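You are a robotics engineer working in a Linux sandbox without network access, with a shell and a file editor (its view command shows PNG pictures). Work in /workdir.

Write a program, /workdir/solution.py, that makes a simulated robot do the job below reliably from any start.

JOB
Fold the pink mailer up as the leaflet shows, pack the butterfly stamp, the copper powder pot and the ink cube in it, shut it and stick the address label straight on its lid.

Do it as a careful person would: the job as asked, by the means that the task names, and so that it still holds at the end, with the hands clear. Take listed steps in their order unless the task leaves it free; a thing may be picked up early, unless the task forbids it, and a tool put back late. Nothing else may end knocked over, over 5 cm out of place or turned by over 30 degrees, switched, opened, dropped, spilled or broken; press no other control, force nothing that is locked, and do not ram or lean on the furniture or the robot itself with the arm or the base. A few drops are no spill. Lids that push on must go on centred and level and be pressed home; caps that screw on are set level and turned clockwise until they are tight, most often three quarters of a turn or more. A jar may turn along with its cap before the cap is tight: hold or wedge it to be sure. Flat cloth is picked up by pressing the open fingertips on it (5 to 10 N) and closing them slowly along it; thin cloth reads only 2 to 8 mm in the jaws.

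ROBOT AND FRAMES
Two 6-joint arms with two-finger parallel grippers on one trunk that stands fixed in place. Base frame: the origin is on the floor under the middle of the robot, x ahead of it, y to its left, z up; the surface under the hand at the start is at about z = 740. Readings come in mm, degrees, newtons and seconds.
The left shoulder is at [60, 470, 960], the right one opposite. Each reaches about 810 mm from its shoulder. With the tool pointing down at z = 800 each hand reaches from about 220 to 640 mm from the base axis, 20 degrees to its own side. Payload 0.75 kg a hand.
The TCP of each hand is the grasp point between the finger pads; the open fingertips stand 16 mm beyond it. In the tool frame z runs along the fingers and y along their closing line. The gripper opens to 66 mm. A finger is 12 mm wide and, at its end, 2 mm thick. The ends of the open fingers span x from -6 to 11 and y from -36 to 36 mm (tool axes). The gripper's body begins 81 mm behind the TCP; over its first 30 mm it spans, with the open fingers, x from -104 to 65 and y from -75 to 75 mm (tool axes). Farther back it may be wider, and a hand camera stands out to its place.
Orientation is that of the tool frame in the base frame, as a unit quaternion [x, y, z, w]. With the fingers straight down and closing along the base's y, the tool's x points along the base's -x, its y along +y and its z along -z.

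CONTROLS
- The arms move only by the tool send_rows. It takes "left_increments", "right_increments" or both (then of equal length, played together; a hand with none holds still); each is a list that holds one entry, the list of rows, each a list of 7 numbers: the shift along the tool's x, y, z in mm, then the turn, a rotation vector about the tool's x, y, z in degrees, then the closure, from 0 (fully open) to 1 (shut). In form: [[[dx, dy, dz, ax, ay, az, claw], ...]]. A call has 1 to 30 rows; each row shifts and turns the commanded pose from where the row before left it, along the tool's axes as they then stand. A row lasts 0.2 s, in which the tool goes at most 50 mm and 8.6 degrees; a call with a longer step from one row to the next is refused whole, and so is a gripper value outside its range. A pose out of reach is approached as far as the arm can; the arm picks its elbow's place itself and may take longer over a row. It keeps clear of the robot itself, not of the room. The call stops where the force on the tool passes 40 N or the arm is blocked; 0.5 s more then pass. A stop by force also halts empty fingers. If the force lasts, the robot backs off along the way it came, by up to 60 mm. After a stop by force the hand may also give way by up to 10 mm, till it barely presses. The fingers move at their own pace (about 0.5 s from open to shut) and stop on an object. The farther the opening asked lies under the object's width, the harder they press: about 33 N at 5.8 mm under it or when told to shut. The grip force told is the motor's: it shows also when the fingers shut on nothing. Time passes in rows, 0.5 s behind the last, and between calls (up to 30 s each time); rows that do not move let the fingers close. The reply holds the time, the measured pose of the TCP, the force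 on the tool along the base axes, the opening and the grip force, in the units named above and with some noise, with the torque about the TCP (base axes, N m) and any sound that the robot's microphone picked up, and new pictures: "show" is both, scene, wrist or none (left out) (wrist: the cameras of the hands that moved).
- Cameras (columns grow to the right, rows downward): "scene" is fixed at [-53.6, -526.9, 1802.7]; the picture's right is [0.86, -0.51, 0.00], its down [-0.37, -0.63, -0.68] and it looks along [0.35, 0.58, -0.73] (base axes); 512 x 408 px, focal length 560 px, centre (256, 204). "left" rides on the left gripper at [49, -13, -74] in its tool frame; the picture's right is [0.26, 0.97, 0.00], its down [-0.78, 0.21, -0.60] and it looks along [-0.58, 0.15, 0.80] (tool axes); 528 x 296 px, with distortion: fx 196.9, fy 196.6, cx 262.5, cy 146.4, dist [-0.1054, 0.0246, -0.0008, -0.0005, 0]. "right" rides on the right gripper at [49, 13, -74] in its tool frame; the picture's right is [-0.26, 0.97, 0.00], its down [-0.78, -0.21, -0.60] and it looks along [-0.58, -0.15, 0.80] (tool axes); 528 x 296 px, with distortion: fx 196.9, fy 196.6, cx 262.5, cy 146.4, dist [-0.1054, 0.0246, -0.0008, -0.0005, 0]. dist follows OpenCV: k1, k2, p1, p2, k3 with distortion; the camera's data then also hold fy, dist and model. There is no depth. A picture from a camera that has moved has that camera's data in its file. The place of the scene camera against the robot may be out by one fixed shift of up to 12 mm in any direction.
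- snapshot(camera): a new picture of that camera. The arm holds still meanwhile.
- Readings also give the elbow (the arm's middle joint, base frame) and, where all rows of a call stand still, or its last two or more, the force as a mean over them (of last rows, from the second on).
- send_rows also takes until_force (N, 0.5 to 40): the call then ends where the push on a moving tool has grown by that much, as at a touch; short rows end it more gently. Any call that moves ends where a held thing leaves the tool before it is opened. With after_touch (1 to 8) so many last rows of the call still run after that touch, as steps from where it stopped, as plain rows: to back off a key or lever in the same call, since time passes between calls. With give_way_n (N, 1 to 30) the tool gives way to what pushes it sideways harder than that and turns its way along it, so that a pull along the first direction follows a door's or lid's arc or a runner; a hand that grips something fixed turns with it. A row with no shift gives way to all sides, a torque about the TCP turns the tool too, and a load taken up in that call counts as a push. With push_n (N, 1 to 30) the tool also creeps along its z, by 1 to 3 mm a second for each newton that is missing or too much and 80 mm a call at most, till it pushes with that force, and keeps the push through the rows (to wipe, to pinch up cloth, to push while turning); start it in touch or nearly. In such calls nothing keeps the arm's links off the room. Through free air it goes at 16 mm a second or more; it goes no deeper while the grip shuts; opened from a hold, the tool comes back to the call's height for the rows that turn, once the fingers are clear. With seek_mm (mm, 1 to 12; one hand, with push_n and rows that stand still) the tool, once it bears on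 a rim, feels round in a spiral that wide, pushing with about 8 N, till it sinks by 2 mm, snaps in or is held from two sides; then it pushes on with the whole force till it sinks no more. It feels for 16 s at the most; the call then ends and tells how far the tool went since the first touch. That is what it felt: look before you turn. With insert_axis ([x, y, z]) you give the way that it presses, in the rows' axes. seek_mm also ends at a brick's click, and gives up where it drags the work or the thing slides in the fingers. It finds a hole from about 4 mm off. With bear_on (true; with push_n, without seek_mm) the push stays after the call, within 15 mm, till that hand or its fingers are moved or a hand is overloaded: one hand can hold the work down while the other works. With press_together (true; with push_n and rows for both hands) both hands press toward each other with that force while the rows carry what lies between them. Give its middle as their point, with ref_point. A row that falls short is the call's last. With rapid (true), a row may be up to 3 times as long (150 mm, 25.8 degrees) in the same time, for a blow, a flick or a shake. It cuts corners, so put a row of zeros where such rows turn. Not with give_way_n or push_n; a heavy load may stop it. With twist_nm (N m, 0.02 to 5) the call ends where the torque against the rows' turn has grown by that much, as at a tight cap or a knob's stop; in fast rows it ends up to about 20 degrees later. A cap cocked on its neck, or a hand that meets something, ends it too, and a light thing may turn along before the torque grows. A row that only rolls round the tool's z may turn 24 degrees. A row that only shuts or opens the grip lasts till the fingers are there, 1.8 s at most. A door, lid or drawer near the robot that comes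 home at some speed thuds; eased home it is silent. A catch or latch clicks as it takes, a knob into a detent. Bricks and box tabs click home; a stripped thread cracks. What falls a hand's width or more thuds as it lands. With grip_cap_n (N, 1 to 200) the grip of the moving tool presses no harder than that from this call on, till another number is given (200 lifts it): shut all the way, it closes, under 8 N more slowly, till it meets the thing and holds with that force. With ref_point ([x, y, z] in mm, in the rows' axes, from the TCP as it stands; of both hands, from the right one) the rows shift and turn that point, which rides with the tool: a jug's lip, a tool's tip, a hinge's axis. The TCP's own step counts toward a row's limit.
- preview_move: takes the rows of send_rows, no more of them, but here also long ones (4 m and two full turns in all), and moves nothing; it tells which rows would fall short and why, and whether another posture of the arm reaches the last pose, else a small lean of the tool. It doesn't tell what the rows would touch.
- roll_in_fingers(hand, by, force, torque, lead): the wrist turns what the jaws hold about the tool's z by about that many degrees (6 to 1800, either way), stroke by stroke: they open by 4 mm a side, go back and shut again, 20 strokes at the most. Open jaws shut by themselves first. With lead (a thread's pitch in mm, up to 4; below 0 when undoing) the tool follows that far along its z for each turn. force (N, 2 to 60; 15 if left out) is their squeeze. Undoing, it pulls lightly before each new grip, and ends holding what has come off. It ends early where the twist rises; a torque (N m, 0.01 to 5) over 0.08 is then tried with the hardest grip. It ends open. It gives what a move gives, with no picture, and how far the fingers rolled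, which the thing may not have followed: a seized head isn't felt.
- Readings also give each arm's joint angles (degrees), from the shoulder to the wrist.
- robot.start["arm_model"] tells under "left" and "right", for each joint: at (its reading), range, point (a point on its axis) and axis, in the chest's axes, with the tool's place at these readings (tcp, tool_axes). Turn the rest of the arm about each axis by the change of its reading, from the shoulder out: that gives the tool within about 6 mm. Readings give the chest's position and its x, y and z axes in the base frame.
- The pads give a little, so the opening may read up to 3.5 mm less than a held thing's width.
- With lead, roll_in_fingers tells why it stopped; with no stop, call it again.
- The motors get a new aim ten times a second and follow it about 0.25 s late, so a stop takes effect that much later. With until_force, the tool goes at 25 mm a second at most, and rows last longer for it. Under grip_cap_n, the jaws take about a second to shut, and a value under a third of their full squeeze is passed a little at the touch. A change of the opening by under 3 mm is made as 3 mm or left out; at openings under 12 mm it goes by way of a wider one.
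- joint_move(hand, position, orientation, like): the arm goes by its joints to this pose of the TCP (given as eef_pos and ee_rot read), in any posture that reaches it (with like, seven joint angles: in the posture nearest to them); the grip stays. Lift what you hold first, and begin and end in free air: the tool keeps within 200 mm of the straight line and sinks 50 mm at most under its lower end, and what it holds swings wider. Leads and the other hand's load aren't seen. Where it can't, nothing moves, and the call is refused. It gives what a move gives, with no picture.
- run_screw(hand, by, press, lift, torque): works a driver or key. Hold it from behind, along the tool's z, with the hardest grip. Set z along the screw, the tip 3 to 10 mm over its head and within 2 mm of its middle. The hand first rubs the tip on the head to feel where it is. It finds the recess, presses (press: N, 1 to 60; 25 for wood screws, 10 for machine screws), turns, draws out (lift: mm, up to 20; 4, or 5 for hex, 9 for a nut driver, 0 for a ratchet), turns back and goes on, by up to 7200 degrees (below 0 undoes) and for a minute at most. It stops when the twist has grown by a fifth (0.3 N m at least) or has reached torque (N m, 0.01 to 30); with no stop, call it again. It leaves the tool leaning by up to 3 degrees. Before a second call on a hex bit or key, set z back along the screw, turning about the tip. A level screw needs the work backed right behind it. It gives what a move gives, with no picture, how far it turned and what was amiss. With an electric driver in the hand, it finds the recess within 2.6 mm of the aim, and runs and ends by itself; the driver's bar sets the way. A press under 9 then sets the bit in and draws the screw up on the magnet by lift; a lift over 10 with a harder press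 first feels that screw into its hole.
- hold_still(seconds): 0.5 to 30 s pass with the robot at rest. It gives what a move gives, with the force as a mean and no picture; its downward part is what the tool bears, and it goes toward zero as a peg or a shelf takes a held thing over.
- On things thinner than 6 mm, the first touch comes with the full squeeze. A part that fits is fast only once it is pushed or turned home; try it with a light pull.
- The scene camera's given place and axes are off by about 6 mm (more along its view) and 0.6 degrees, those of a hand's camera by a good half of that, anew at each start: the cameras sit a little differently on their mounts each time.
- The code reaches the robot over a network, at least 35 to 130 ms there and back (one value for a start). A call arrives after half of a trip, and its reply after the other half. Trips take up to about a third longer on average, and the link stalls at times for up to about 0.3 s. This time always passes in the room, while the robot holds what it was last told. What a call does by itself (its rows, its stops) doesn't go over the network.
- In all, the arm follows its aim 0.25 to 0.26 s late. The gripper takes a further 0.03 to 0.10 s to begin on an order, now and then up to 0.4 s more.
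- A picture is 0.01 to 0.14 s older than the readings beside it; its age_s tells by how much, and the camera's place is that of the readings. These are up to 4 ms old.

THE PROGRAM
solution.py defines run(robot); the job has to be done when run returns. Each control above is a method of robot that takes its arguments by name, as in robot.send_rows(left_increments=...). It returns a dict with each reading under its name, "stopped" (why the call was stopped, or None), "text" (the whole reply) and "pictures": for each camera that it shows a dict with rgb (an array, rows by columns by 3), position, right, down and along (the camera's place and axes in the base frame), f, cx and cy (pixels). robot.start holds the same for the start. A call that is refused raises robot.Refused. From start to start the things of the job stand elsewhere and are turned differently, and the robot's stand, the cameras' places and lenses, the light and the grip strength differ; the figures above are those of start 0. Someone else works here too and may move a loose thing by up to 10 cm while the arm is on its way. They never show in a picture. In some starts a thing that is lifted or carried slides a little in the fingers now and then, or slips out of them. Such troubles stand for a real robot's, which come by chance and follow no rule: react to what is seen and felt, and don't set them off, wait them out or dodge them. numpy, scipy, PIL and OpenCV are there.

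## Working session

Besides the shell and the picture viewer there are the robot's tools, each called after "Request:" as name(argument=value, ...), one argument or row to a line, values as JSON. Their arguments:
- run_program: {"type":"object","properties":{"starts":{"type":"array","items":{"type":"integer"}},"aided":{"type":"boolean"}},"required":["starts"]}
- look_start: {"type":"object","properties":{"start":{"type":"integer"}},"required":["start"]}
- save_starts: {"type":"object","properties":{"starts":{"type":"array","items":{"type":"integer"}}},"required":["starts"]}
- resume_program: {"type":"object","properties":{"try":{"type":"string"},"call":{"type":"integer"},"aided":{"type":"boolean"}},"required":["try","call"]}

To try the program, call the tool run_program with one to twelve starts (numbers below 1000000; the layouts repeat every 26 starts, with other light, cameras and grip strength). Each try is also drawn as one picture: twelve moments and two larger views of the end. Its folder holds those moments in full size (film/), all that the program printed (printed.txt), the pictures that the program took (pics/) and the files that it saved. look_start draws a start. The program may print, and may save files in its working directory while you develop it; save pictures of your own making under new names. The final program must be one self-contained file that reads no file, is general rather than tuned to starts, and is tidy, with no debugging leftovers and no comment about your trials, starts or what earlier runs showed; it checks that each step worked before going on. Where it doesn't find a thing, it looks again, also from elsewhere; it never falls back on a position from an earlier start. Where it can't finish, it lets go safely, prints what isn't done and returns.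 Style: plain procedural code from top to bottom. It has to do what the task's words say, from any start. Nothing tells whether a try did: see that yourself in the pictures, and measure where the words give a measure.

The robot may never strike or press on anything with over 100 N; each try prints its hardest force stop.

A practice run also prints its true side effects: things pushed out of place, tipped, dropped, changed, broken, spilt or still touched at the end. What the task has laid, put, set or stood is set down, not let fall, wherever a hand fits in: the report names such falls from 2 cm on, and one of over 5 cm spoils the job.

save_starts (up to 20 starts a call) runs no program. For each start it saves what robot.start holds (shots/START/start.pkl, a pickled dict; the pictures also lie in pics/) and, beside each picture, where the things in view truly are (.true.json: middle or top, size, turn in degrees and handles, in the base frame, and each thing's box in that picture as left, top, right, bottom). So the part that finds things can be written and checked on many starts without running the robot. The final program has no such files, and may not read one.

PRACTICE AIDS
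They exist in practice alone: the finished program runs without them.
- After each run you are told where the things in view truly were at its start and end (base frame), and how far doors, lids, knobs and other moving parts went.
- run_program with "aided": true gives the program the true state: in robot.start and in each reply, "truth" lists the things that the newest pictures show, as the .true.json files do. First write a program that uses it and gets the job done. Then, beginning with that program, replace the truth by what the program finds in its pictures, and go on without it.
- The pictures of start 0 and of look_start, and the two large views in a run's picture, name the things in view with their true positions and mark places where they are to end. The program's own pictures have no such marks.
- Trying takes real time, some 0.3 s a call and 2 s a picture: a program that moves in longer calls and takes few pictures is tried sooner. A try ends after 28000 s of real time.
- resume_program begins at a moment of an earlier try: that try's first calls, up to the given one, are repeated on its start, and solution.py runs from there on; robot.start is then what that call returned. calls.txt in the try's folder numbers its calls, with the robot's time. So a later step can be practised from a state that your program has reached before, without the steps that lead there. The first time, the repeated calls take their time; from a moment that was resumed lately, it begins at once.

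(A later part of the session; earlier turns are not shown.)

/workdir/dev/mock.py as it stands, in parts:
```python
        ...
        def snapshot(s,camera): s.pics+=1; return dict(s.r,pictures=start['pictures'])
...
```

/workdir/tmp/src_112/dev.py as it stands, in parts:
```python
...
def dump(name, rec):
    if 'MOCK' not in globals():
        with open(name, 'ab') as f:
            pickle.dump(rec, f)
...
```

```bash
cd /workdir && cat src/a_motion.py; cat src/dev.py; cat mk.sh
```

```text
"""Fold the pink mailer, pack the stamp, the pot and the ink cube, shut the lid and stick the label on.

The hands' cameras find the flat blank, and its outline serves to calibrate both arms. A model of the mailer's panels
is then fitted to new pictures after each fold. One hand holds the card while the other folds it, each crease well
past square, since the card springs back. The list in steps() is the plan; each step checks its result and is
repeated if need be.

Lengths are in mm, forces in N, and angles in degrees except those of the joints. The mailer's own frame has its
origin in the middle of the base, u across the width to the right and v toward the lid.
"""
import re

import cv2
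import numpy as np
from scipy.optimize import least_squares, minimize
from scipy.spatial import cKDTree
from scipy.spatial.transform import Rotation

HANDS = ('left', 'right')
SIDE = {'left': -1, 'right': 1}
JOINTS = [0, 1, 3, 4, 5, 6]  # the joints that move, of the seven readings
STIFFNESS = np.array([137, 210, 315, 51, 106, 20]) * 1000.0  # N mm per radian
TABLE = 740.0
CARD = 2.8  # the card's thickness
CARD_HUE = np.array([1.35, 1.0, 1.04])  # its red, green and blue without a camera's colour cast
TIP = np.array([4.0, 0.0, 16.0])  # between the fingertips, in the tool's frame
UP = np.array([0.0, 0.0, 1.0])
LID = 54.5  # v of the upright lid
FEEDER = 75.0  # height of the label in its feeder
LABEL_U = 22.0  # u of the label's middle on the lid
TRUST = 12.0  # weight of what is expected of the mailer against what the pictures show
STAMP, POT, CUBE, LABEL, TRAY = 'butterfly stamp', 'copper powder pot', 'ink cube', 'address label', 'tray'
# size, usual place in the tray (u, v) and the fingertips' height over the thing's foot
ITEMS = {STAMP: dict(size=np.array([50.0, 40, 24]), goal=(28, 2), grip=8),
         POT: dict(size=np.array([44.0, 44, 36]), goal=(-34, 26), grip=11),
         CUBE: dict(size=np.array([36.0, 36, 21]), goal=(-30, -20), grip=8)}
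# each thing as boxes (middle, half size) about the middle of its top; the tray's are about the middle of its base.
# They reach far into the table, so that an overlap with the flat card is measured sideways.
SHAPES = {name: [(-100 * UP, np.r_[item['size'][:2] / 2, 100])] for name, item in ITEMS.items()}
SHAPES[LABEL] = [((0, 40, -96), (63, 58, 100)), ((0, -29, -2), (36, 17, 3))]
SHAPES[TRAY] = [((0, 0, 28), (90, 53, 28)), ((0, 52, 105), (122, 2, 46)), ((0, 52, 178), (73, 2, 27))]
# the stages of the work, each with its own best place for the mailer
STAGES = ('left back ear', 'right back ear', 'back', 'front', 'right front ear', 'left front ear', 'right side',
          'left side', 'tray')
S = {}  # all that is known of the robot, the mailer and the other things


class Failed(Exception):
    """A move or a step did not work."""


# ---------------------------------------------------------------- geometry and kinematics

def rotv(v):
    """The matrix of a rotation vector in radians."""
    a = float(np.sqrt(v[0] * v[0] + v[1] * v[1] + v[2] * v[2]))
    if a < 1e-12:
        return np.eye(3)
    x, y, z = v[0] / a, v[1] / a, v[2] / a
    c, s = np.cos(a), np.sin(a)
    k = 1 - c
    return np.array([[c + x * x * k, x * y * k - z * s, x * z * k + y * s],
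                     [x * y * k + z * s, c + y * y * k, y * z * k - x * s],
                     [x * z * k - y * s, y * z * k + x * s, c + z * z * k]])


def logr(R):
    """The rotation vector of a matrix."""
    return Rotation.from_matrix(R).as_rotvec()


def Rz(angle):
    return rotv([0, 0, np.radians(angle)])


def sin(angle):
    return np.sin(np.radians(angle))


def cos(angle):
    return np.cos(np.radians(angle))


def wrap(angle):
    return (angle + 180) % 360 - 180


def heading(azimuth):
    return np.array([cos(azimuth), sin(azimuth), 0])


def square(M):
    """The rotation nearest to a matrix."""
    U, _, V = np.linalg.svd(np.asarray(M, float))
    return U @ V


def other(h):
    return HANDS[1 - HANDS.index(h)]


def fk(arm, q):
    """Place and axes of the tool, and a point and the direction of each joint's axis."""
    R, t, points, axes = np.eye(3), np.zeros(3), [], []
    for i in range(6):
        p, a = R @ arm['point'][i] + t, R @ arm['axis'][i]
        points.append(p)
        axes.append(a)
        Q = rotv(a * (q[i] - arm['at'][i]))
        R, t = Q @ R, Q @ (t - p) + p
    return R @ arm['tcp'] + t, R @ arm['axes'], np.array(points), np.array(axes)


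def ik(arm, p, R, q):
    """Joint angles near q for a pose, and by how much they miss it."""
    q = np.array(q, float)
    for _ in range(60):
        p0, R0, points, axes = fk(arm, q)
        e = np.r_[p - p0, 200 * logr(R @ R0.T)]
        if np.linalg.norm(e) < 0.03:
            break
        J = np.vstack([np.cross(axes, p0 - points).T, 200 * axes.T])
        d = np.linalg.solve(J.T @ J + 10 * np.eye(6), J.T @ e)
        q = np.clip(q + d * min(1, 0.3 / np.abs(d).max()), arm['range'][:, 0], arm['range'][:, 1])
    return q, np.linalg.norm(e)


def tips_at(arm, p, q):
    """The joint angles q with the first three changed so that the fingertips are at p."""
    q = q.copy()
    for _ in range(5):
        tcp, R, points, axes = fk(arm, q)
        J = np.cross(axes[:3], tcp + R @ TIP - points[:3]).T
        q[:3] += np.linalg.solve(J.T @ J + 100 * np.eye(3), J.T @ (p - tcp - R @ TIP))
    return q


def stretched(h, p, R):
    """Hand axes leaned by up to a few degrees more where the arm would otherwise be too short."""
    d = p - 216 * R[:, 2] - S[h]['point'][1]
    axis = np.cross(R[:, 2], d / np.linalg.norm(d))
    return rotv(axis * np.clip(np.linalg.norm(d) - 590, 0, 20) / 216 / max(axis @ axis, 0.3)) @ R


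def posture(h, p, R):
    """Joint angles that put the fingertips at p, with the elbow up and the wrist bent down."""
    arm, R = S[h], stretched(h, p, R)
    d = p - 216 * R[:, 2] - arm['point'][1]
    seed = np.array([SIDE[h] * np.arctan2(d[1], d[0]), 0.4, 1.6, 0, 1.0, 0])
    _, R0, _, axes = fk(arm, seed)
    seed[5] = logr(R0.T @ R)[2] * (axes[5] @ R0[:, 2])
    q, miss = ik(dict(arm, range=arm['range'] * [[1], [1], [1], [1], [1], [3]]), p - R @ TIP, R, seed)
    q[5] = np.radians(wrap(np.degrees(q[5])))
    if miss > 1 or q[2] < np.radians(20) or abs(q[5]) > np.radians(171):
        raise Failed('the %s hand cannot reach %s' % (h, np.round(p)))
    return q


def hand_axes(azimuth, tilt, roll=0.0):
    """Tool leaning by `tilt` from plumb with its tip toward `azimuth`; roll 0 has the camera below the fingers."""
    return Rz(azimuth) @ rotv([0, -np.radians(tilt), 0]) @ np.diag([-1.0, 1, -1]) @ Rz(roll)


def hand_balls(h, width):
    """The hand as balls (x, y, z, radius) in the tool's frame."""
    finger = ((4, 2, 11, 5), (3, 7, -10, 10), (2, 11, -38, 16), (0, 10, -65, 20))
    return np.array([(x, k * (width / 2 + y), z, r) for k in (-1, 1) for x, y, z, r in finger]
                    + [(0, -54, -102, 23), (0, 54, -102, 23), (0, -25, -104, 28), (0, 25, -104, 28),
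                       (-78, 0, -112, 30), (-45, 0, -135, 25), (50, 13 * SIDE[h], -80, 16),
                       (30, 13 * SIDE[h], -100, 14), (0, 0, -140, 38), (0, 0, -190, 36)], float)


# ---------------------------------------------------------------- moving the soft arms

def take(reply):
    """Note what a reply tells."""
    S['reply'] = reply
    S['clicked'] = S['clicked'] or 'click' in reply['text']
    for h in HANDS:
        arm = S[h]
        arm['read'] = np.array(reply[h + '_eef_pos']), Rotation.from_quat(reply[h + '_ee_rot']).as_matrix()
        arm['q'] = ik(arm, *arm['read'], np.radians(np.array(reply[h + '_joint angles'])[JOINTS]))[0]
        arm['width'] = reply[h + '_gripper_width']
    return reply


def setup(robot):
    """Begin with the arms' models and readings, and nothing known of the things."""
    S.clear()
    S.update(robot=robot,
             place=np.array([370.0, 0, -90]),  # the mailer's x, y and yaw; until it is found, where the cameras look
             fold=dict.fromkeys(PANELS, 0.0),  # the angle of each panel's crease
             creases=[], latched=[],  # the creases that are being worked on, and those that can no longer move
             heel=0, clicked=False,  # how far the mailer is tipped sideways, and whether a tab has clicked home
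             seen={},  # the middle of the top and the yaw of each thing outside the tray
             carrying=None, packed=[], goals={name: item['goal'] for name, item in ITEMS.items()})
    chest = np.array([0, 0, 960.0])
    for h in HANDS:
        model = robot.start['arm_model'][h]
        axis = np.array(model['axis'])[JOINTS]
        S[h] = dict(at=np.radians(np.array(model['at'])[JOINTS]), range=np.radians(np.array(model['range'])[JOINTS]),
                    point=np.array(model['point'])[JOINTS] + chest, axis=axis / np.linalg.norm(axis, axis=1)[:, None],
                    tcp=np.array(model['tcp']) + chest, axes=square(np.array(model['tool_axes']).T),
                    zero=np.zeros(6), mount=np.zeros(6), gain=np.ones(3), bias=np.zeros(6), way=np.zeros(6),
                    press=0.0, holds=None)
    take(robot.start)
    for h in HANDS:
        S[h].update(cmd=S[h]['read'], aim=S[h]['q'].copy(), opening=min(66.0, S[h]['width']))


def where(h, point=TIP):
    """Where a point of the hand is, and the hand's axes."""
    p, R = fk(S[h], S[h]['q'] + S[h]['zero'])[:2]
    return p + R @ point, R


def aimed(h):
    """Where the fingertips were sent to, and the hand's axes."""
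    p, R = fk(S[h], S[h]['aim'] + S[h]['zero'])[:2]
    return p + R @ TIP, R


def fingertip(R, width, finger):
    """The inner edge of the lower (1) or upper (-1) fingertip in the tool's frame."""
    return TIP - [0, finger * np.sign(R[2, 1]) * width / 2, 0]


def key(p, R, width=None, press=0.0, finger=0):
    """A pose with the opening and the downward force wanted there; p places the middle of the tips or one of them."""
    if finger:
        p = p - R @ (fingertip(R, width, finger) - TIP)
    return np.asarray(p, float), R, width, float(press)


def between(h, keys, step, turn):
    """One key for each row on the way from the hand's aim through the given keys."""
    way, marks = [aimed(h) + (S[h]['opening'], S[h]['press'])], [0.0]
    for p, R, width, press in keys:
        p0, R0, width0, press0 = way[-1]
        way.append((p, R, width0 if width is None else width, press))
        marks.append(marks[-1] + max(np.linalg.norm(p - p0) / step, np.degrees(np.linalg.norm(logr(R0.T @ R))) / turn,
                                     abs(press - press0) / 2.5, 1e-6))
    times = list(np.linspace(0, marks[-1], int(np.ceil(marks[-1])) + 1)[1:])
    if len(times) > 2 and step > 8:
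        times[-1:] = marks[-1] - np.array([0.45, 0.15, 0.04, 0])
    rows = []
    for t in times:
        i = int(np.clip(np.searchsorted(marks, t), 1, len(marks) - 1))
        a, b, f = way[i - 1], way[i], (t - marks[i - 1]) / (marks[i] - marks[i - 1])
        rows.append((a[0] + f * (b[0] - a[0]), a[1] @ rotv(f * logr(a[1].T @ b[1])),
                     a[2] + f * (b[2] - a[2]), a[3] + f * (b[3] - a[3])))
    return rows


def solve(h, keys):
    """Joint readings, opening and press for each of a run of close keys."""
    arm, path = S[h], []
    q = arm['aim'] + arm['zero']
    for p, R, width, press in keys:
        before, R = q[3], stretched(h, p, R)
        q, miss = ik(arm, p - R @ TIP, R, q)
        spin = q[3] - before - np.clip(q[3] - before, -0.15, 0.15)
        if abs(q[4]) < 0.2:  # the wrist is nearly straight: lean a little rather than spin the forearm
            q, miss = tips_at(arm, p, q + [0, 0, 0, -spin, q[4] * (np.cos(spin) - 1), spin]), 0
        if miss > 1 or q[2] < np.radians(20):
            raise Failed('the %s hand cannot reach %s' % (h, np.round(p)))
        path.append((q - arm['zero'], width, press))
    return path


def wind_up(arm, q, press):
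    """How far the joints must be led beyond q for the fingertips to press down with that force."""
    p, R, points, axes = fk(arm, q)
    return np.cross(axes, p + R @ TIP - points) @ (-press * UP) / STIFFNESS


def give(h, force):
    """How far the fingertips must be led beyond a place to push there with that force."""
    p, R, points, axes = fk(S[h], S[h]['aim'])
    J = np.cross(axes, p + R @ TIP - points)
    return J.T @ (J @ force / STIFFNESS)


def friction(arm, q):
    """How far each joint trails its command."""
    p, _, points, _ = fk(arm, q)
    reach = np.linalg.norm((points[4] - points[1])[:2]) + 0.3 * np.linalg.norm((p - points[1])[:2])
    return np.radians([0.19, 0.0015 * reach - 0.02, 0.43, 0.14, 0.24, 0.21])


def commands(h, path):
    """Commanded poses and closures along a path, with the joints' friction and the wanted press fed forward."""
    arm = S[h]
    goals, last = [], arm['aim'] + wind_up(arm, arm['aim'], arm['press'])
    for aim, width, press in path:
        q = aim + wind_up(arm, aim, press)
        arm['way'] = np.clip(arm['way'] + np.degrees(q - last) / 0.05, -1, 1)
        lead = arm['bias'] + arm['way'] * friction(arm, aim)
        claw = float(np.clip(1 - width / 66, 0, 1))
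        if not goals:
            goals.append(fk(arm, last + lead)[:2] + (claw,))
        goals.append(fk(arm, q + lead)[:2] + (claw,))
        arm.update(aim=aim.copy(), opening=width, press=press)
        last = q
    return goals


def rows_to(h, p, R, claw):
    """Rows that take the commanded pose to a goal."""
    p0, R0 = S[h]['cmd']
    turn = logr(R0.T @ R)
    n = int(max(1, np.ceil(np.linalg.norm(p - p0) / 49), np.ceil(np.degrees(np.linalg.norm(turn)) / 8.5)))
    S[h]['cmd'] = (p, R)
    return [np.r_[(R0 @ rotv(turn * i / n)).T @ (p - p0) / n, np.degrees(turn) / n, claw].tolist() for i in range(n)]


def learn(arm, share):
    """Take a share of what the joints fall short of their aim as their bias."""
    error = np.clip(arm['bias'] + share * (arm['aim'] - arm['q']), -0.04, 0.04) - arm['bias']
    arm.update(bias=arm['bias'] + error, aim=arm['aim'] - error)


def send(rows, **options):
    """Send rows for one or both hands and tell why they were stopped, if they were."""
    stopped = take(S['robot'].send_rows(**{h + '_increments': [r] for h, r in rows.items()}, **options))['stopped']
    if stopped:
        for h in HANDS:
            S[h]['cmd'] = S[h]['read']
    return stopped


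def play(paths, free=False, **options):
    """Send equally long paths of one or both hands. A move through free air teaches the joints' bias."""
    before = {h: S[h]['q'].copy() for h in paths}
    goals = {h: commands(h, path) for h, path in paths.items()}
    k, n, stops = 0, max(len(g) for g in goals.values()), 0
    while k < n:
        rows, index = {h: [] for h in paths}, []
        while k < n and len(index) < 25:
            group = {h: rows_to(h, *goals[h][k]) for h in paths}
            m = max(len(g) for g in group.values())
            for h, g in group.items():
                rows[h] += g + [[0.0] * 6 + g[-1][6:]] * (m - len(g))
            index += [k] * m
            k += 1
        stopped = send(rows, **options)
        if stopped:
            row, slipped = re.search(r'row (\d+)', stopped), 'left the tool' in stopped
            stops += 1 if slipped else 3  # card that slides off the fingers does no harm
            if not row or stops > 8 or (S['carrying'] if slipped else any(h + ' hand' in stopped for h in paths)):
                for h in paths:
                    S[h].update(aim=S[h]['q'].copy(), way=np.zeros(6), press=0.0)
                raise Failed(stopped)
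            for h in set(HANDS) - set(paths):  # the hand that holds the mailer bears down anew
                if S[h]['press']:
                    glide(h, [key(*aimed(h), None, max(4, S[h]['press'] - 3))])
            k = index[int(row.group(1)) - 1]
    for h in paths:
        arm = S[h]
        if abs(arm['q'][3] - arm['aim'][3]) > 0.3:
            arm['aim'] = ik(arm, *fk(arm, arm['aim'])[:2], arm['q'])[0]
        if free:
            learn(arm, 0.8 * (np.abs(arm['way']) > 0.99) * ((arm['q'] - before[h]) * arm['way'] > np.radians(0.1)))


def glide(h, keys, step=5.0, turn=5.0, free=False):
    """Move on straight lines through keys, by at most `step` mm and `turn` degrees a row."""
    play({h: solve(h, between(h, keys, step, turn))}, free)


def route(h, q0, goal):
    """Joint angles on the way from q0 to a key, the tips on the straight line, the wrist turning by its joints."""
    arm, (p, R) = S[h], goal[:2]
    q1, (tcp, R0) = posture(h, p, R), fk(arm, q0)[:2]
    p0, way = tcp + R0 @ TIP, []
    n = int(np.ceil(max(np.linalg.norm(p - p0) / 35, np.degrees(np.abs(q1 - q0).max()) / 7, 1)))
    for t in np.r_[np.arange(1, n), n - 0.45, n - 0.15, n - 0.04, n] / n:
        q = q0 + t * (q1 - q0)
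        line = tips_at(arm, p0 + t * (p - p0), q)
        way.append(line if np.abs(line - q).max() < 0.6 and line[2] > np.radians(20) else q)
    return way


def astray(h, p, limit):
    """Tell whether a hand has come to rest far from a point; its next move then starts from where it is."""
    if np.linalg.norm(where(h)[0] - p) > limit:
        take(S['robot'].hold_still(seconds=0.5))
    if np.linalg.norm(where(h)[0] - p) <= limit:
        return False
    S[h].update(aim=S[h]['q'].copy(), cmd=S[h]['read'])
    return True


def travel(h, goal):
    """Go through free air to a key; the arm may fall short where its wrist straightens, and is then sent again."""
    arm, bias = S[h], S[h]['bias']
    width = arm['opening'] if goal[2] is None else goal[2]
    for _ in range(3):
        play({h: [(q - arm['zero'], width, 0.0) for q in route(h, arm['aim'] + arm['zero'], goal)]}, True)
        if not astray(h, goal[0], 30 if arm['q'][4] * arm['aim'][4] > 0 else 15):
            return
        arm['bias'] = bias
    raise Failed('the %s hand has not got to %s' % (h, np.round(goal[0])))


def settle(h, goal):
    """Glide through free air to a key and make up for what the joints fall short, unless something holds them up."""
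    arm, bias = S[h], S[h]['bias']
    glide(h, [goal], 15, 7, True)
    for _ in range(2):
        miss = np.linalg.norm(where(h)[0] - goal[0])
        if miss < 1.5:
            return
        learn(arm, 0.5)
        glide(h, [goal], 4, 2, True)
        if np.linalg.norm(where(h)[0] - goal[0]) > max(0.75 * miss, 6):
            arm.update(aim=arm['aim'] + arm['bias'] - bias, bias=bias)
            glide(h, [goal], 4, 2)
            break
    if astray(h, goal[0], 22):
        raise Failed('the %s hand has not got to %s' % (h, np.round(goal[0])))


def over(goal, height):
    """The key straight above another, at least at that height over the table."""
    return (np.r_[goal[0][:2], max(TABLE + height, goal[0][2])],) + goal[1:3] + (0.0,)


def in_reach(h, goal):
    """A key drawn toward the shoulder, should it lie beyond the arm's reach."""
    d = goal[0] - 216 * goal[1][:, 2] - S[h]['point'][1]
    return (goal[0] - d * max(0, 1 - 588 / np.linalg.norm(d)),) + goal[1:]


def rise(h, height=110.0):
    """Stop pressing and lift a hand to a height over the table."""
    here = key(*aimed(h))
    if S[h]['press'] or here[0][2] < TABLE + height - 5:
        glide(h, [here, in_reach(h, over(here, height))], 15, free=True)


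def descend(h, goal, height=110.0):
    """Travel at a height to the place above a key and come down on it."""
    rise(h, height)
    travel(h, in_reach(h, over(goal, height)))
    settle(h, goal)


def grip(h, width, **options):
    """Open or shut the fingers where they are."""
    play({h: [(S[h]['aim'], width, S[h]['press'])]}, **options)


def let_go(h, width=26, back=60):
    """Open the fingers and draw them back along their length."""
    p, R = aimed(h)
    glide(h, [key(p, R)])
    grip(h, width, grip_cap_n=200)
    S[h]['holds'] = None
    glide(h, [key(p - back * R[:, 2], R)], 15)




# ================================================================ development hooks
import pickle, sys, os, time
np.set_printoptions(precision=1, suppress=True, linewidth=200)
CK, UPTO, USE = None, None, set()
NAMES = {'front wall': 'front', 'back wall': 'back', 'tuck flap': 'tuck', 'lid': 'lid'}
for _h in HANDS:
    NAMES.update({_h + ' outer wall': _h + ' outer', _h + ' wall top': _h + ' top', _h + ' inner wall': _h + ' inner', _h + ' lid wing': _h + ' wing',
                  _h + ' front ear': _h + ' front ear', _h + ' back ear': _h + ' back ear'})
def short(n):
    for a, b in {'left ': 'L', 'right ': 'R', 'front ear': 'fe', 'back ear': 'be', 'front': 'F', 'back': 'B', 'outer': 'out', 'inner': 'in', 'base': 'T'}.items():
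        n = n.replace(a, b)
    return n
def note(*a):
    if 'MOCK' not in globals():
        with open('notes.txt', 'a') as f:
            print('%4d' % S['robot'].n, *a, file=f)
def dump(name, rec):
    if 'MOCK' not in globals():
        with open(name, 'ab') as f:
            pickle.dump(rec, f)
def local_tip(h, point=TIP):
    return ((where(h, point)[0] - at(0, 0, 0)) @ Rz(S['place'][2])).round(1)
def callers():
    f, names = sys._getframe(1), []
    while f:
        names.append('%s:%d' % (f.f_code.co_name, f.f_lineno) if f.f_back and f.f_back.f_code.co_name == 'counted' else f.f_code.co_name); f = f.f_back
    return '<'.join(n for n in names[:names.index('counted')] if n not in ('take', 'play', 'send', 'g', 'check', 'send_rows', '<dictcomp>')) if 'counted' in names else ''
class Counter:
    def __init__(s, robot, n=0):
        s.robot, s.n, s.start, s.Refused, s.truth = robot, n, robot.start, robot.Refused, {}
    def __getattr__(s, k):
        f = getattr(s.robot, k)
        def g(*a, **kw):
            s.n += 1
            r = f(*a, **kw)
            if k == 'snapshot':
                s.truth = {t['name']: t for t in r.get('truth', [])}
            return r
        return g
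_take = take
def take(reply):
    _take(reply)
    if 'cmd' in S['left'] and 'MOCK' not in globals():
        extra = [x for x in reply.get('text', '').split('\n') if not re.match(r'(left|right)[_ ]|t:|chest|truth|stops so far', x) and 'picture' not in x]
        if extra:
            note('TEXT', str(extra)[:200])
        rec = dict(n=S['robot'].n, t=reply['t'], by=callers())
        for h in HANDS:
            a = S[h]
            Y = Rz(S['place'][2]) if 'place' in S else np.eye(3)
            rec[h] = dict(q=a['q'].copy(), aim=a['aim'].copy(), press=a['press'], F=np.array(reply[h + '_wrist_force']) @ Y, w=a['width'],
                          off=(where(h)[0] - aimed(h)[0]) @ Y, tip=local_tip(h) if 'place' in S else where(h)[0])
        dump('log.pkl', rec)
    return reply
_view, PICS = view, []
def view(h):
    pic = _view(h)
    pic['truth'], pic['n'] = S['robot'].truth, S['robot'].n
    pic['others'] = {k: (S[k]['q'].copy(), S[k]['width']) for k in HANDS}
    PICS.append(pic)
    return pic
def gauge(p, yaw):
    """Truth frame -> calibrated frame."""
    a, b = S.get('gauge', (np.zeros(3), np.zeros(3)))
    d = Rz(b[2] - a[2]) @ [p[0] - a[0], p[1] - a[1], 0]
    return np.array([b[0] + d[0], b[1] + d[1], p[2]]), yaw + b[2] - a[2]
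def true_state(T):
    fold = {NAMES[n[12:]]: t['now'] for n, t in T.items() if n[12:] in NAMES and 'now' in t}
    for n in HANDS:
        e = T.get('pink mailer %s back ear' % n)
        if e and 'back' not in fold and abs(e['axis'][2]) > 0.5:
            fold['back'] = np.degrees(np.arctan2(abs(e['axis'][2]), np.sign(e['axis'][2]) * (np.array(e['axis']) @ heading(S['place'][2] + 90)))) + T.get('pink mailer', {}).get('tilt', 0)
    t = T.get('pink mailer')
    if t is None:
        return None, fold
    yaws = [t['yaw']]
    for n, k in (('right outer wall', 90), ('left outer wall', -90), ('front wall', 180), ('back wall', 0)):
        w = T.get('pink mailer ' + n)
        if w:
            a = np.degrees(np.arctan2(w['axis'][1], w['axis'][0])) + k
            yaws.append(t['yaw'] + (a - t['yaw'] + 90) % 180 - 90)
    yaw = np.mean(yaws)
    fold['base'] = t['tilt']
    p, yaw = gauge(np.array(t['centre']) - 51.5 * (1 - cos(t['tilt'])) * heading(yaw + 90), yaw)
    return np.r_[p[:2], yaw], fold
def scene_truth():
    S['robot'].snapshot(camera='scene')
    return S['robot'].truth
def describe(place, fold):
    return '%s %s' % (np.round(place), ' '.join('%s=%.0f' % (short(n), a) for n, a in fold.items() if abs(a) > 1.5))
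def packed_pic(pic):
    return dict({k: v for k, v in pic.items() if k not in ('rgb', 'rays')}, png=cv2.imencode('.png', pic['rgb'])[1])
def context():
    return dict(n=S['robot'].n, by=callers(), arms={h: {k: v for k, v in S[h].items()} for h in HANDS}, gauge=S.get('gauge'), place=np.copy(S.get('place')), fold=dict(S['fold']), seen=dict(S['seen']))
REAL = {k: globals().get(k) for k in ('locate', 'spot', 'match', 'find_blank', 'calibrate', 'confirmed')}
LAST = {}
def confirmed(views, x):
    LAST['hit'] = REAL['confirmed'](views, x)
    return LAST['hit']
def locate(hands):
    if 'MOCK' in globals():
        S['fold']['back'] = max(S['fold']['back'], 36 * (S['fold']['back'] > 31))
        return True
    PICS.clear()
    ctx, before = context(), S['place'].copy()
    ok = REAL['locate'](hands)
    pics = list(PICS)
    T = {}
    for p in pics:
        T.update(p['truth'])
    if T and any(n not in true_state(T)[1] for n in ['base'] + S['creases']):
        T = dict(scene_truth(), **T)
    place, fold = true_state(T)
    dump('data.pkl', dict(ctx, kind='locate', creases=tuple(S['creases']), latched=list(S['latched']), pics=[packed_pic(p) for p in pics], T=T))
    err = (S['place'] - place) if place is not None else None
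    note(describe(S['place'], fold or S['fold']), '| moved', (S['place'] - before).round(), 'err', err if err is None else np.r_[err[:2].round(), wrap(err[2])],
         *['%s~%.0f' % (short(n), S['fold'][n]) for n in S['creases'] if n not in fold or n in ('back', 'front') or abs(fold[n] - S['fold'][n]) > 5],
         '' if LAST['hit'] > 0.8 else 'HIT %.2f' % LAST['hit'], '|', callers().split('<')[-1])
    return ok
def probe(tag):
    if 'MOCK' in globals() or 'gauge' not in S:
        return
    T = scene_truth()
    place, fold = true_state(T)
    note('  probe %-7s' % tag, describe(place - S['place'] if place is not None else 0, fold), '|',
         *['%s off %s w%.1f' % (h[0], ((where(h)[0] - aimed(h)[0]) @ Rz(S['place'][2])).round(), S[h]['width']) for h in HANDS], 'CLICK' * S['clicked'])
def true_thing(T, name):
    t = T[name]
    return gauge(np.array(t['centre']) + [0, 0, t['size'][2] / 2], t['yaw'])
def match(pic, name, middle, half):
    if 'MOCK' in globals():
        return (1 * (half > 20),) + S['seen'].get(name, true_thing(S['first'], name))
    out = REAL['match'](pic, name, middle, half)
    dump('data.pkl', dict(context(), kind='match', name=name, middle=middle, half=half, out=out, pics=[packed_pic(pic)], T=pic['truth']))
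    text = ''
    if name in pic['truth']:
        top, yaw = true_thing(pic['truth'], name)
        text = 'err %s %.0f tilt %.0f' % ((out[1] - top).round(), 0 if name == POT else wrap(out[2] - yaw), pic['truth'][name]['tilt'])
    note('match', name.split()[-1], half, '%.2f' % out[0], out[1].round(), '%.0f' % out[2], text, 'in box', ((out[1] - at(0, 0)) @ Rz(S['place'][2])).round(), '%.1f' % wrap(out[2] - S['place'][2]))
    return out
def find_blank():
    T = {t['name']: t for t in S['robot'].start.get('truth', [])}
    S.pop('gauge', None)
    if 'MOCK' in globals():
        S['first'], S['place'] = T, true_state(T)[0]
        return True
    PICS.clear()
    ok = REAL['find_blank']()
    for p in PICS:
        T.update(p['truth'])
    dump('data.pkl', dict(context(), kind='overview', pics=[packed_pic(p) for p in PICS], T=T))
    S['first'] = T
    note('blank', S['place'], 'true', true_state(T)[0], 'hit %.2f' % LAST['hit'])
    return ok
def calibrate(pics):
    if 'MOCK' in globals():
        return True
    T = pics[-1]['truth'] if 'pink mailer' in pics[-1]['truth'] else S['first']
    dump('data.pkl', dict(context(), kind='survey', pics=[packed_pic(p) for p in pics], T=T))
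    true = true_state(T)[0]
    ok = REAL['calibrate'](pics)
    if true is not None:
        S['gauge'] = true, S['place'].copy()
    note('gauge', None if true is None else S['place'] - true, 'chi', S.get('chi'), ok)
    return ok
_attempt = attempt
def run(robot):
    first, t0 = 0, time.time()
    if CK:
        import base64
        d = pickle.loads(base64.b64decode(CK))
        S.clear(); S.update(packed=[], goals={n: i['goal'] for n, i in ITEMS.items()}); S.update(d['S']); [S[h].setdefault('gain', np.ones(3)) for h in HANDS]; first = d['k'] + 1
        S['robot'] = Counter(robot, d['n'])
    else:
        setup(Counter(robot))
    for k, (what, tries, S['creases'], act, *args) in list(enumerate(steps()))[first:]:
        count = [0]
        def counted(*a):
            count[0] += 1
            return act(*a)
        note('== %d %s' % (k, what))
        try:
            attempt(what, counted, *args, tries=tries)
        except Failed as e:
            print('FAILED step %d %s at call %d: %s' % (k, e, S['robot'].n, describe(S.get('place', 0), S['fold'])))
            return
        if count[0] > 1 + (act in (turn_blank, fold_back_wall)):
            print('step %d (%s) took %d tries' % (k, what, count[0]))
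        if 'MOCK' not in globals():
            keep = {a: v for a, v in S.items() if a not in ('robot', 'reply')}
            pickle.dump(dict(S=keep, k=k, n=S['robot'].n), open('ck_%02d.pkl' % k, 'wb'))
        if k == UPTO:
            break
    print('ended after step %d, call %d, %.0f s real' % (k, S['robot'].n, time.time() - t0))
#!/bin/bash
# mk.sh [upto] [checkpoint] : dev build
cd /workdir; cat src/a_motion.py src/b_vision.py src/c_job.py src/dev.py > solution.py
[ -n "$1" ] && echo "UPTO = $1" >> solution.py
if [ -n "$2" ]; then echo "CK = '$(base64 -w0 $2)'" >> solution.py; python3 -c "import pickle,sys; d=pickle.load(open('$2','rb')); print('resume at call', d['n'])"; fi
python3 -m py_compile solution.py
```

```bash
cd /workdir && paste <(tail -42 runs/112_start1054/calls.txt) <(tail -42 runs/112_start1056/calls.txt) <(tail -42 runs/105_start1046/calls.txt) <(tail -42 runs/112_start1057/calls.txt); sed -n 1,143p src/c_job.py; grep -n "def inspect" -A22 src/c_job.py; grep -n "def look(" -A32 src/c_job.py; grep -n "def park" -A14 src/c_job.py; grep -n "def aside" -A14 src/c_job.py
```

```text
583 1239.3 s snapshot	634 1299.7 s send_rows	628 1291.3 s send_rows	608 1260.4 s send_rows
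584 1242.7 s send_rows	635 1300.7 s send_rows	629 1293.4 s send_rows	609 1261.4 s send_rows
585 1244.7 s send_rows	636 1300.8 s snapshot	630 1294.4 s send_rows	610 1261.5 s snapshot
586 1245.7 s send_rows	637 1302.8 s send_rows	631 1295.4 s send_rows	611 1263.7 s send_rows
587 1246.7 s send_rows	638 1304.0 s send_rows	632 1295.5 s snapshot	612 1265.0 s send_rows
588 1246.8 s snapshot	639 1306.2 s send_rows	633 1298.1 s send_rows	613 1265.9 s send_rows
589 1248.8 s send_rows	640 1307.8 s send_rows	634 1299.3 s send_rows	614 1267.0 s send_rows
590 1250.0 s send_rows	641 1313.6 s send_rows	635 1300.3 s send_rows	615 1269.3 s send_rows
591 1252.2 s send_rows	642 1319.2 s send_rows	636 1302.5 s send_rows	616 1270.9 s send_rows
592 1254.3 s send_rows	643 1320.8 s send_rows	637 1304.1 s send_rows	617 1276.6 s send_rows
593 1260.1 s send_rows	644 1320.8 s snapshot	638 1309.9 s send_rows	618 1281.4 s send_rows
594 1265.9 s send_rows	645 1324.2 s send_rows	639 1315.5 s send_rows	619 1284.2 s send_rows
595 1267.5 s send_rows	646 1325.5 s send_rows	640 1317.3 s send_rows	620 1284.2 s snapshot
596 1267.6 s snapshot	647 1326.5 s send_rows	641 1317.3 s snapshot	621 1287.9 s send_rows
597 1270.7 s send_rows	648 1327.5 s send_rows	642 1321.1 s send_rows	622 1289.1 s send_rows
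598 1271.9 s send_rows	649 1328.5 s send_rows	643 1322.3 s send_rows	623 1290.2 s send_rows
599 1272.9 s send_rows	650 1329.5 s send_rows	644 1323.3 s send_rows	624 1291.3 s send_rows
600 1273.9 s send_rows	651 1330.4 s send_rows	645 1324.3 s send_rows	625 1292.2 s send_rows
601 1274.9 s send_rows	652 1335.8 s send_rows	646 1325.3 s send_rows	626 1293.2 s send_rows
602 1280.3 s send_rows	653 1339.8 s send_rows	647 1326.3 s send_rows	627 1294.2 s send_rows
603 1284.3 s send_rows	654 1341.8 s send_rows	648 1331.7 s send_rows	628 1299.3 s send_rows
604 1286.3 s send_rows	655 1342.8 s send_rows	649 1335.7 s send_rows	629 1303.3 s send_rows
605 1287.3 s send_rows	656 1343.8 s send_rows	650 1337.7 s send_rows	630 1305.2 s send_rows
606 1289.5 s send_rows	657 1346.0 s send_rows	651 1339.9 s send_rows	631 1307.4 s send_rows
607 1293.7 s send_rows	658 1350.2 s send_rows	652 1344.1 s send_rows	632 1311.6 s send_rows
608 1294.9 s send_rows	659 1351.3 s send_rows	653 1345.3 s send_rows	633 1312.7 s send_rows
609 1298.5 s send_rows	660 1354.9 s send_rows	654 1348.9 s send_rows	634 1316.3 s send_rows
610 1301.3 s send_rows	661 1357.7 s send_rows	655 1351.7 s send_rows	635 1319.0 s send_rows
611 1305.1 s send_rows	662 1361.5 s send_rows	656 1355.5 s send_rows	636 1322.8 s send_rows
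612 1310.1 s send_rows	663 1366.5 s send_rows	657 1360.5 s send_rows	637 1327.8 s send_rows
613 1314.7 s send_rows	664 1371.1 s send_rows	658 1365.1 s send_rows	638 1332.3 s send_rows
614 1318.5 s send_rows	665 1374.9 s send_rows	659 1368.9 s send_rows	639 1336.1 s send_rows
615 1323.5 s send_rows	666 1379.9 s send_rows	660 1373.9 s send_rows	640 1341.1 s send_rows
616 1328.1 s send_rows	667 1384.5 s send_rows	661 1378.5 s send_rows	641 1345.7 s send_rows
617 1331.9 s send_rows	668 1388.3 s send_rows	662 1382.3 s send_rows	642 1349.4 s send_rows
618 1337.0 s send_rows	669 1393.3 s send_rows	663 1387.3 s send_rows	643 1354.4 s send_rows
619 1340.7 s send_rows	670 1397.1 s send_rows	664 1391.1 s send_rows	644 1358.1 s send_rows
620 1344.8 s send_rows	671 1401.1 s send_rows	665 1395.1 s send_rows	645 1362.1 s send_rows
621 1348.1 s send_rows	672 1404.5 s send_rows	666 1398.5 s send_rows	646 1365.5 s send_rows
622 1348.2 s snapshot	673 1404.5 s snapshot	667 1398.5 s snapshot	647 1365.5 s snapshot
623 1349.7 s send_rows	674 1406.0 s send_rows	668 1400.1 s send_rows	648 1366.9 s send_rows
624 1353.7 s send_rows	675 1410.0 s send_rows	669 1404.1 s send_rows	649 1370.9 s send_rows
# ---------------------------------------------------------------- poses about the mailer

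def at(u, v, z=0.0):
    """A point given in the mailer's frame, with z counted from the table."""
    return np.r_[S['place'][:2], TABLE] + Rz(S['place'][2]) @ [u, v, z]


def local(p):
    """A point's (u, v, z) in the mailer's frame."""
    return (p - at(0, 0)) @ Rz(S['place'][2])


def lean(azimuth, tilt, roll=0.0):
    """Hand axes with the azimuth counted from the mailer's u."""
    return hand_axes(S['place'][2] + azimuth, tilt, roll)


def pitched(R, angle):
    """Hand axes turned about the mailer's u, the tips toward the lid."""
    return rotv(np.radians(angle) * heading(S['place'][2])) @ R


def sideways(h, tilt=30, pitch=0, roll=None):
    """Hand axes that lean in from the hand's own side, by default with the camera toward the robot."""
    return pitched(lean(90 + 90 * SIDE[h], tilt, 90 * SIDE[h] if roll is None else roll), pitch)


def facing(h, tilt=0):
    """Hand axes for work on a side, pitched so that the gripper's motor stays off the upright lid."""
    return sideways(h, tilt, np.interp(tilt, (15, 30), (30, 14)))


def side_arc(h, crease, v, angle, radius, ahead=0.0):
    """Point on the arc of a flap that folds in from the hand's side."""
    return at(SIDE[h] * (crease + radius * cos(angle) - ahead), v, radius * sin(angle))


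def front_arc(u, angle, radius, ahead=0.0):
    """Point on the arc of the front wall."""
    return at(u, -51.5 - radius * cos(angle) + ahead, radius * sin(angle))


def ear_key(wall, style, width=None, press=0):
    """The left hand's grip on the standing back ear when the back wall is at that angle with the table."""
    up, out, offset, roll = {'low ear': (25, 18, 22, 0), 'high ear': (30, 15, 50, 180)}[style]
    p = at(-84.8, 51.5 + up * cos(wall) - out * sin(wall), 1.4 + up * sin(wall) + out * cos(wall))
    return key(p, lean(90, wall - offset, roll), width, press)


def under_key(v, z, tilt, width=66):
    """The right hand's lower finger under the front wall."""
    return key(at(22, v, z), lean(105, tilt, -90), width, finger=1)


def sweep_key(h, angle, z=16):
    """Shut fingertips on the circle of a front ear."""
    R = sideways(h, np.interp(angle, (20, 80), (8, 24)), np.interp(angle, (20, 90, 150), (22, 0, -12)))
    return key(at(SIDE[h] * (84.8 + 33 * cos(angle)), -51.5 + 33 * sin(angle), z), R, 0)


def front_key(angle, width=None, press=0):
    """The left hand's grip on the front wall."""
    return key(front_arc(-28, angle, 30), sideways('left', 25, 90 - angle, 0), width, press)


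def side_key(h, u, z, tilt, width, finger=-1):
    """The leading (-1) or the trailing (1) finger of the hand that rolls a side wall over."""
    return key(at(SIDE[h] * u, np.interp(z, (12, 28), (-6, -14)), z), facing(h, tilt + 0.3), width, finger=finger)


def wall_key(h, width=None, press=0):
    """A grip from above on the rolled side wall of the hand's own side."""
    return key(at(SIDE[h] * 85, -14, 26), facing(h), width, press)


def wing_key(h, angle, radius=30):
    """Fingers that carry a wing of the upright lid round while the rear one stays behind the lid."""
    u, v = 76.8 + radius * cos(angle) + 5 * sin(angle), LID - radius * sin(angle)
    width = max(0, LID + 4 - v)
    return key(at(SIDE[h] * u, v + width / 2, 106), sideways(h, 50 if h == 'left' else 35, roll=180), width)


def tuck_key(angle, radius=36):
    """Shut fingertips on the back of the tuck flap of the upright lid."""
    p = at(0, LID - radius * sin(angle) + 3 * cos(angle), 154.6 + radius * cos(angle) + 4 * sin(angle))
    return key(p, sideways('right', 35, roll=180), 0)


def on_lid(lid, radius):
    """(v, z) of a point on the outside of the lid."""
    return np.array([52.4 - radius * sin(lid) + 1.4 * cos(lid), 54.5 + radius * cos(lid) + 1.4 * sin(lid)])


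def on_tuck(lid, tuck, depth):
    """(v, z) of a point on the outside of the tuck flap."""
    a = lid + tuck
    return np.array([52.4 - 100.1 * sin(lid) - depth * sin(a) + 1.4 * cos(a),
                     54.5 + 100.1 * cos(lid) + depth * cos(a) + 1.4 * sin(a)])


def lid_key(lid):
    """The right hand's shut fingertips on the outside of the lid."""
    R = sideways('right', np.interp(lid, (0, 60), (35, 15)), np.interp(lid, (0, 70), (0, 28)), 0)
    return key(at(0, *on_lid(lid, 86)), R, 0)


def vee_key(front, back, lead=(0, 0), press=0):
    """The right hand's two fingertips at two points (v, z) in the mailer's middle plane."""
    d = back - front
    v, z = (front + back) / 2 + lead
    R = sideways('right', 15, np.degrees(np.arctan2(d[1], d[0])), 0)
    return key(at(0, v, z + 1.5), R, np.linalg.norm(d), press)


def item_key(name, foot, azimuth, width=None):
    """A grip on a thing whose foot is at that point, pitched so that the hand will fit between front wall and lid."""
    size, height = ITEMS[name]['size'], ITEMS[name]['grip']
    pitch = np.interp(S['goals'][name][1], (-22, 2, 22), (10, 16, 30))
    ahead = (size[2] - height) / 2 * sin(pitch) / cos(pitch)
    return key(foot + ahead * heading(azimuth) + height * UP, hand_axes(azimuth, pitch, 180), width)


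def packed_key(name, width=None):
    """The grip on a thing that stands at its place in the tray."""
    return item_key(name, at(*S['goals'][name], CARD), S['place'][2] + 90, width)


def lay_key(angle, radius, width=0, back=0):
    """The right hand with the label's near end, its far end on the lid."""
    p = at(LABEL_U, 46.5 - radius * cos(angle) - back, 55.5 + radius * sin(angle))
    return key(p, lean(90, np.interp(angle, (5, 52), (58, 45)), -90), width, finger=1 if width else 0)


def drag_keys(middle, swing, reach, z=CARD, press=0):
    """Both hands' tips on the flat blank, on either side of a point."""
    keys = {}
    for h, s in SIDE.items():
        p = np.r_[middle, TABLE + z] + reach * heading(swing - 90 * s)
        tilt = np.interp(np.linalg.norm((p - S[h]['point'][1])[:2]), (420, 700), (10, 36))
        keys[h] = key(p, hand_axes(65 * s, tilt, 90 * s), 0, press)
    return keys


284:def inspect(name, h, top):
285-    """Look for a thing from close above a point."""
286-    rise(h, top[2] - TABLE + 125)
287-    travel(h, in_reach(h, key(top + [-20, 0, 125], hand_axes(0, 0), 66)))
288-    return spot(name, h, top)
289-
290-
291-def search(*names):
292-    """Look for things from high over the table, strip by strip, and make sure of each from close by."""
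293-    h, missing = 'right' if LABEL in names else 'left', list(names)
294-    park(other(h))
295-    for y in -SIDE[h] * np.array([300, 130, 470, -30]):
296-        pics = []
297-        for x, tilt in ((300, 0), (330, 20), (440, 20)):
298-            rise(h, 230)
299-            travel(h, in_reach(h, key([x, y, TABLE + 250], hand_axes(0, tilt), 66)))
300-            pics.append(view(h))
301-        for name in list(missing):
302-            middle = np.array([450, y, TABLE + (FEEDER if name == LABEL else ITEMS[name]['size'][2])])
303-            found = sorted((match(pic, name, middle, 270) for pic in pics), key=lambda option: -option[0])
304-            if any(score > SURE[name] - 0.12 and inspect(name, h, top) for score, top, _ in found):
305-                missing.remove(name)
306-        if not missing:
272:def look():
273-    """Measure the mailer anew, the free hands standing aside; again from elsewhere if it is not where it was."""
274-    hands = [h for h in HANDS if not S[h]['press']]
275-    for height in (200, 280, 200, 245):
276-        before = at(0, 0)
277-        for h in hands:
278-            aside(h, height)
279-        if locate(hands) and np.linalg.norm(at(0, 0) - before) < 40:
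280-            return
281-    raise Failed('the mailer is not to be seen')
282-
283-
284-def inspect(name, h, top):
285-    """Look for a thing from close above a point."""
286-    rise(h, top[2] - TABLE + 125)
287-    travel(h, in_reach(h, key(top + [-20, 0, 125], hand_axes(0, 0), 66)))
288-    return spot(name, h, top)
289-
290-
291-def search(*names):
292-    """Look for things from high over the table, strip by strip, and make sure of each from close by."""
293-    h, missing = 'right' if LABEL in names else 'left', list(names)
294-    park(other(h))
295-    for y in -SIDE[h] * np.array([300, 130, 470, -30]):
296-        pics = []
297-        for x, tilt in ((300, 0), (330, 20), (440, 20)):
298-            rise(h, 230)
299-            travel(h, in_reach(h, key([x, y, TABLE + 250], hand_axes(0, tilt), 66)))
300-            pics.append(view(h))
301-        for name in list(missing):
302-            middle = np.array([450, y, TABLE + (FEEDER if name == LABEL else ITEMS[name]['size'][2])])
303-            found = sorted((match(pic, name, middle, 270) for pic in pics), key=lambda option: -option[0])
304-            if any(score > SURE[name] - 0.12 and inspect(name, h, top) for score, top, _ in found):
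248:def park(h):
249-    """Take a hand far out to its own side."""
250-    rise(h, 200)
251-    travel(h, key([300, -SIDE[h] * 400, 950], hand_axes(SIDE[h] * 20, 0), 66))
252-
253-
254-def release(h):
255-    """Let go of the card; a back wall that is held up by its ear is eased back first."""
256-    if S[h]['holds'] in ('low ear', 'high ear') and S['fold']['back'] > 50 and not S['latched']:
257-        turn_ear(42, 4)
258-    if S[h]['holds']:
259-        let_go(h, back=110 if S[h]['holds'] == 'lid' else 60)
260-
261-
262-def aside(h, height=200):
262:def aside(h, height=200):
263-    """Take a hand to its place beside the mailer, from where its camera sees it."""
264-    release(h)
265-    p, R = aimed(h)
266-    goal = in_reach(h, key(at(0, 0, height) - [80, SIDE[h] * 150, 0], hand_axes(SIDE[h] * 60, 15), 66))
267-    if np.linalg.norm(p - goal[0]) + 100 * np.linalg.norm(R - goal[1]) > 40:
268-        rise(h, 90)
269-        travel(h, goal)
270-
271-
272-def look():
273-    """Measure the mailer anew, the free hands standing aside; again from elsewhere if it is not where it was."""
274-    hands = [h for h in HANDS if not S[h]['press']]
275-    for height in (200, 280, 200, 245):
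276-        before = at(0, 0)
```

```bash
cd /workdir && cat > solution.py <<'E'
import pickle
def run(robot):
    out = {}
    for c in ('right', 'left', 'scene'):
        r = robot.snapshot(camera=c)
        out[c] = r
    pickle.dump(out, open('probe.pkl', 'wb'))
    T = {t['name']: t for r in out.values() for t in r.get('truth', [])}
    for n in ('address label', 'pink mailer lid'):
        print({k: v for k, v in T.get(n, {}).items() if k in ('centre', 'yaw', 'tilt', 'foot_top_z', 'size')})
    print(r['right_eef_pos'], r['right_ee_rot'], r['right_gripper_width'])
E
```

```text
(no output)
```

Request:
resume_program(
  try="112_start1054",
  call=601,
  aided=true,
)

```text
start 1054: the program crashed; ended at 1275 s after 3 calls; force stops 0; side effects: kit label is still touched; picture: runs/113_start1054/film.png
truly, at the start (base frame, mm): pink mailer middle [333.0, -14.0, 741.0], turned -76.0 degrees; butterfly stamp middle [352.0, 253.0, 752.0], turned 50.0 degrees; pink mailer inside top [337.0, -13.0, 743.0], turned -76.0 degrees; copper powder pot middle [431.0, 247.0, 758.0], turned -67.0 degrees; ink cube middle [522.0, 238.0, 750.0], turned -45.0 degrees; address label middle [514.0, -321.0, 815.0], turned -128.0 degrees; pink mailer left inner wall middle [293.0, 155.0, 741.0], turned to -0.0 degrees (shut 90.0, open 0.0); pink mailer left back ear middle [383.0, 108.0, 741.0], turned to 0.0 degrees (shut 90.0, open 0.0); pink mailer left wall top middle [299.0, 127.0, 741.0], turned to -0.0 degrees (shut 90.0, open 0.0); pink mailer left lid wing middle [462.0, 116.0, 741.0], turned to 0.0 degrees (shut 90.0, open 0.0); pink mailer left outer wall middle [306.0, 98.0, 741.0], turned to -0.0 degrees (shut 90.0, open 0.0); pink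 mailer front wall middle [258.0, -32.0, 741.0], turned to 0.0 degrees (shut 90.0, open 0.0); pink mailer right front ear middle [284.0, -136.0, 741.0], turned to -0.0 degrees (shut 90.0, open 0.0); pink mailer right outer wall middle [360.0, -126.0, 741.0], turned to -0.0 degrees (shut 90.0, open 0.0); pink mailer right wall top middle [367.0, -155.0, 741.0], turned to -0.0 degrees (shut 90.0, open 0.0); pink mailer left front ear middle [234.0, 72.0, 741.0], turned to -0.0 degrees (shut 90.0, open 0.0)
truly, at the end (base frame, mm): pink mailer inside top [406.0, -4.0, 743.0], turned -90.0 degrees; address label middle [413.0, -26.0, 840.0], turned -89.0 degrees; pink mailer lid middle [403.0, -4.0, 792.0], turned to 91.3 degrees (shut 90.0, open 0.0); pink mailer right wall top middle [402.0, -90.0, 794.0], turned to 93.4 degrees (shut 90.0, open 0.0); pink mailer tuck flap middle [353.0, -4.0, 767.0], turned to 88.2 degrees (shut 90.0, open 0.0); pink mailer front wall middle [350.0, -4.0, 768.0], turned to 89.2 degrees (shut 90.0, open 0.0); pink mailer right inner wall middle [402.0, -86.0, 768.0], turned to 85.9 degrees (shut 90.0, open 0.0); pink mailer back wall middle [453.0, -4.0, 768.0], turned to 91.3 degrees (shut 90.0, open 0.0); pink mailer left wall top middle [402.0, 81.0, 794.0], turned to 95.0 degrees (shut 90.0, open 0.0); pink mailer left lid wing middle [403.0, 71.0, 773.0], turned to 93.7 degrees (shut 90.0, open 0.0); pink mailer left outer wall middle [402.0, 84.0, 768.0], turned to 89.5 degrees (shut 90.0, open 0.0); mailer leaflet middle [700.0, -5.0, 873.0], turned -90.0 degrees; label feeder middle [544.0, -345.0, 777.0], turned -128.0 degrees
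truly, parts that move: pink mailer left inner wall turns from 90 (shut) to 0 (open) degrees: -0 at the start, -0 to 106.5 on the way, 84.2 at the end; pink mailer left back ear turns from 90 (shut) to 0 (open) degrees: 0 at the start, 0 to 172 on the way, 89.4 at the end; pink mailer left wall top turns from 90 (shut) to 0 (open) degrees: -0 at the start, -0 to 99.1 on the way, 95 at the end; pink mailer left lid wing turns from 90 (shut) to 0 (open) degrees: 0 at the start, 0 to 172 on the way, 93.7 at the end; pink mailer left outer wall turns from 90 (shut) to 0 (open) degrees: -0 at the start, -0 to 90.5 on the way, 89.5 at the end; pink mailer front wall turns from 90 (shut) to 0 (open) degrees: 0 at the start, 0 to 161.2 on the way, 89.2 at the end; pink mailer right front ear turns from 90 (shut) to 0 (open) degrees: -0 at the start, -78.3 to 172 on the way, 89.4 at the end; pink mailer right outer wall turns from 90 (shut) to 0 (open) degrees: -0 at the start, -0 to 90.6 on the way, 89.5 at the end
{'centre': [413.0, -26.0, 840.0], 'size': [70.0, 90.0, 0.0], 'yaw': -89.0, 'tilt': 51, 'foot_top_z': [806.0, 875.0]}
{'centre': [403.0, -4.0, 792.0]}
Traceback (most recent call last):
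  File "solution.py", line 11, in run
    print(r['right_eef_pos'], r['right_ee_rot'], r['right_gripper_width'])
          ~^^^^^^^^^^^^^^^^^
KeyError: 'right_eef_pos'
```

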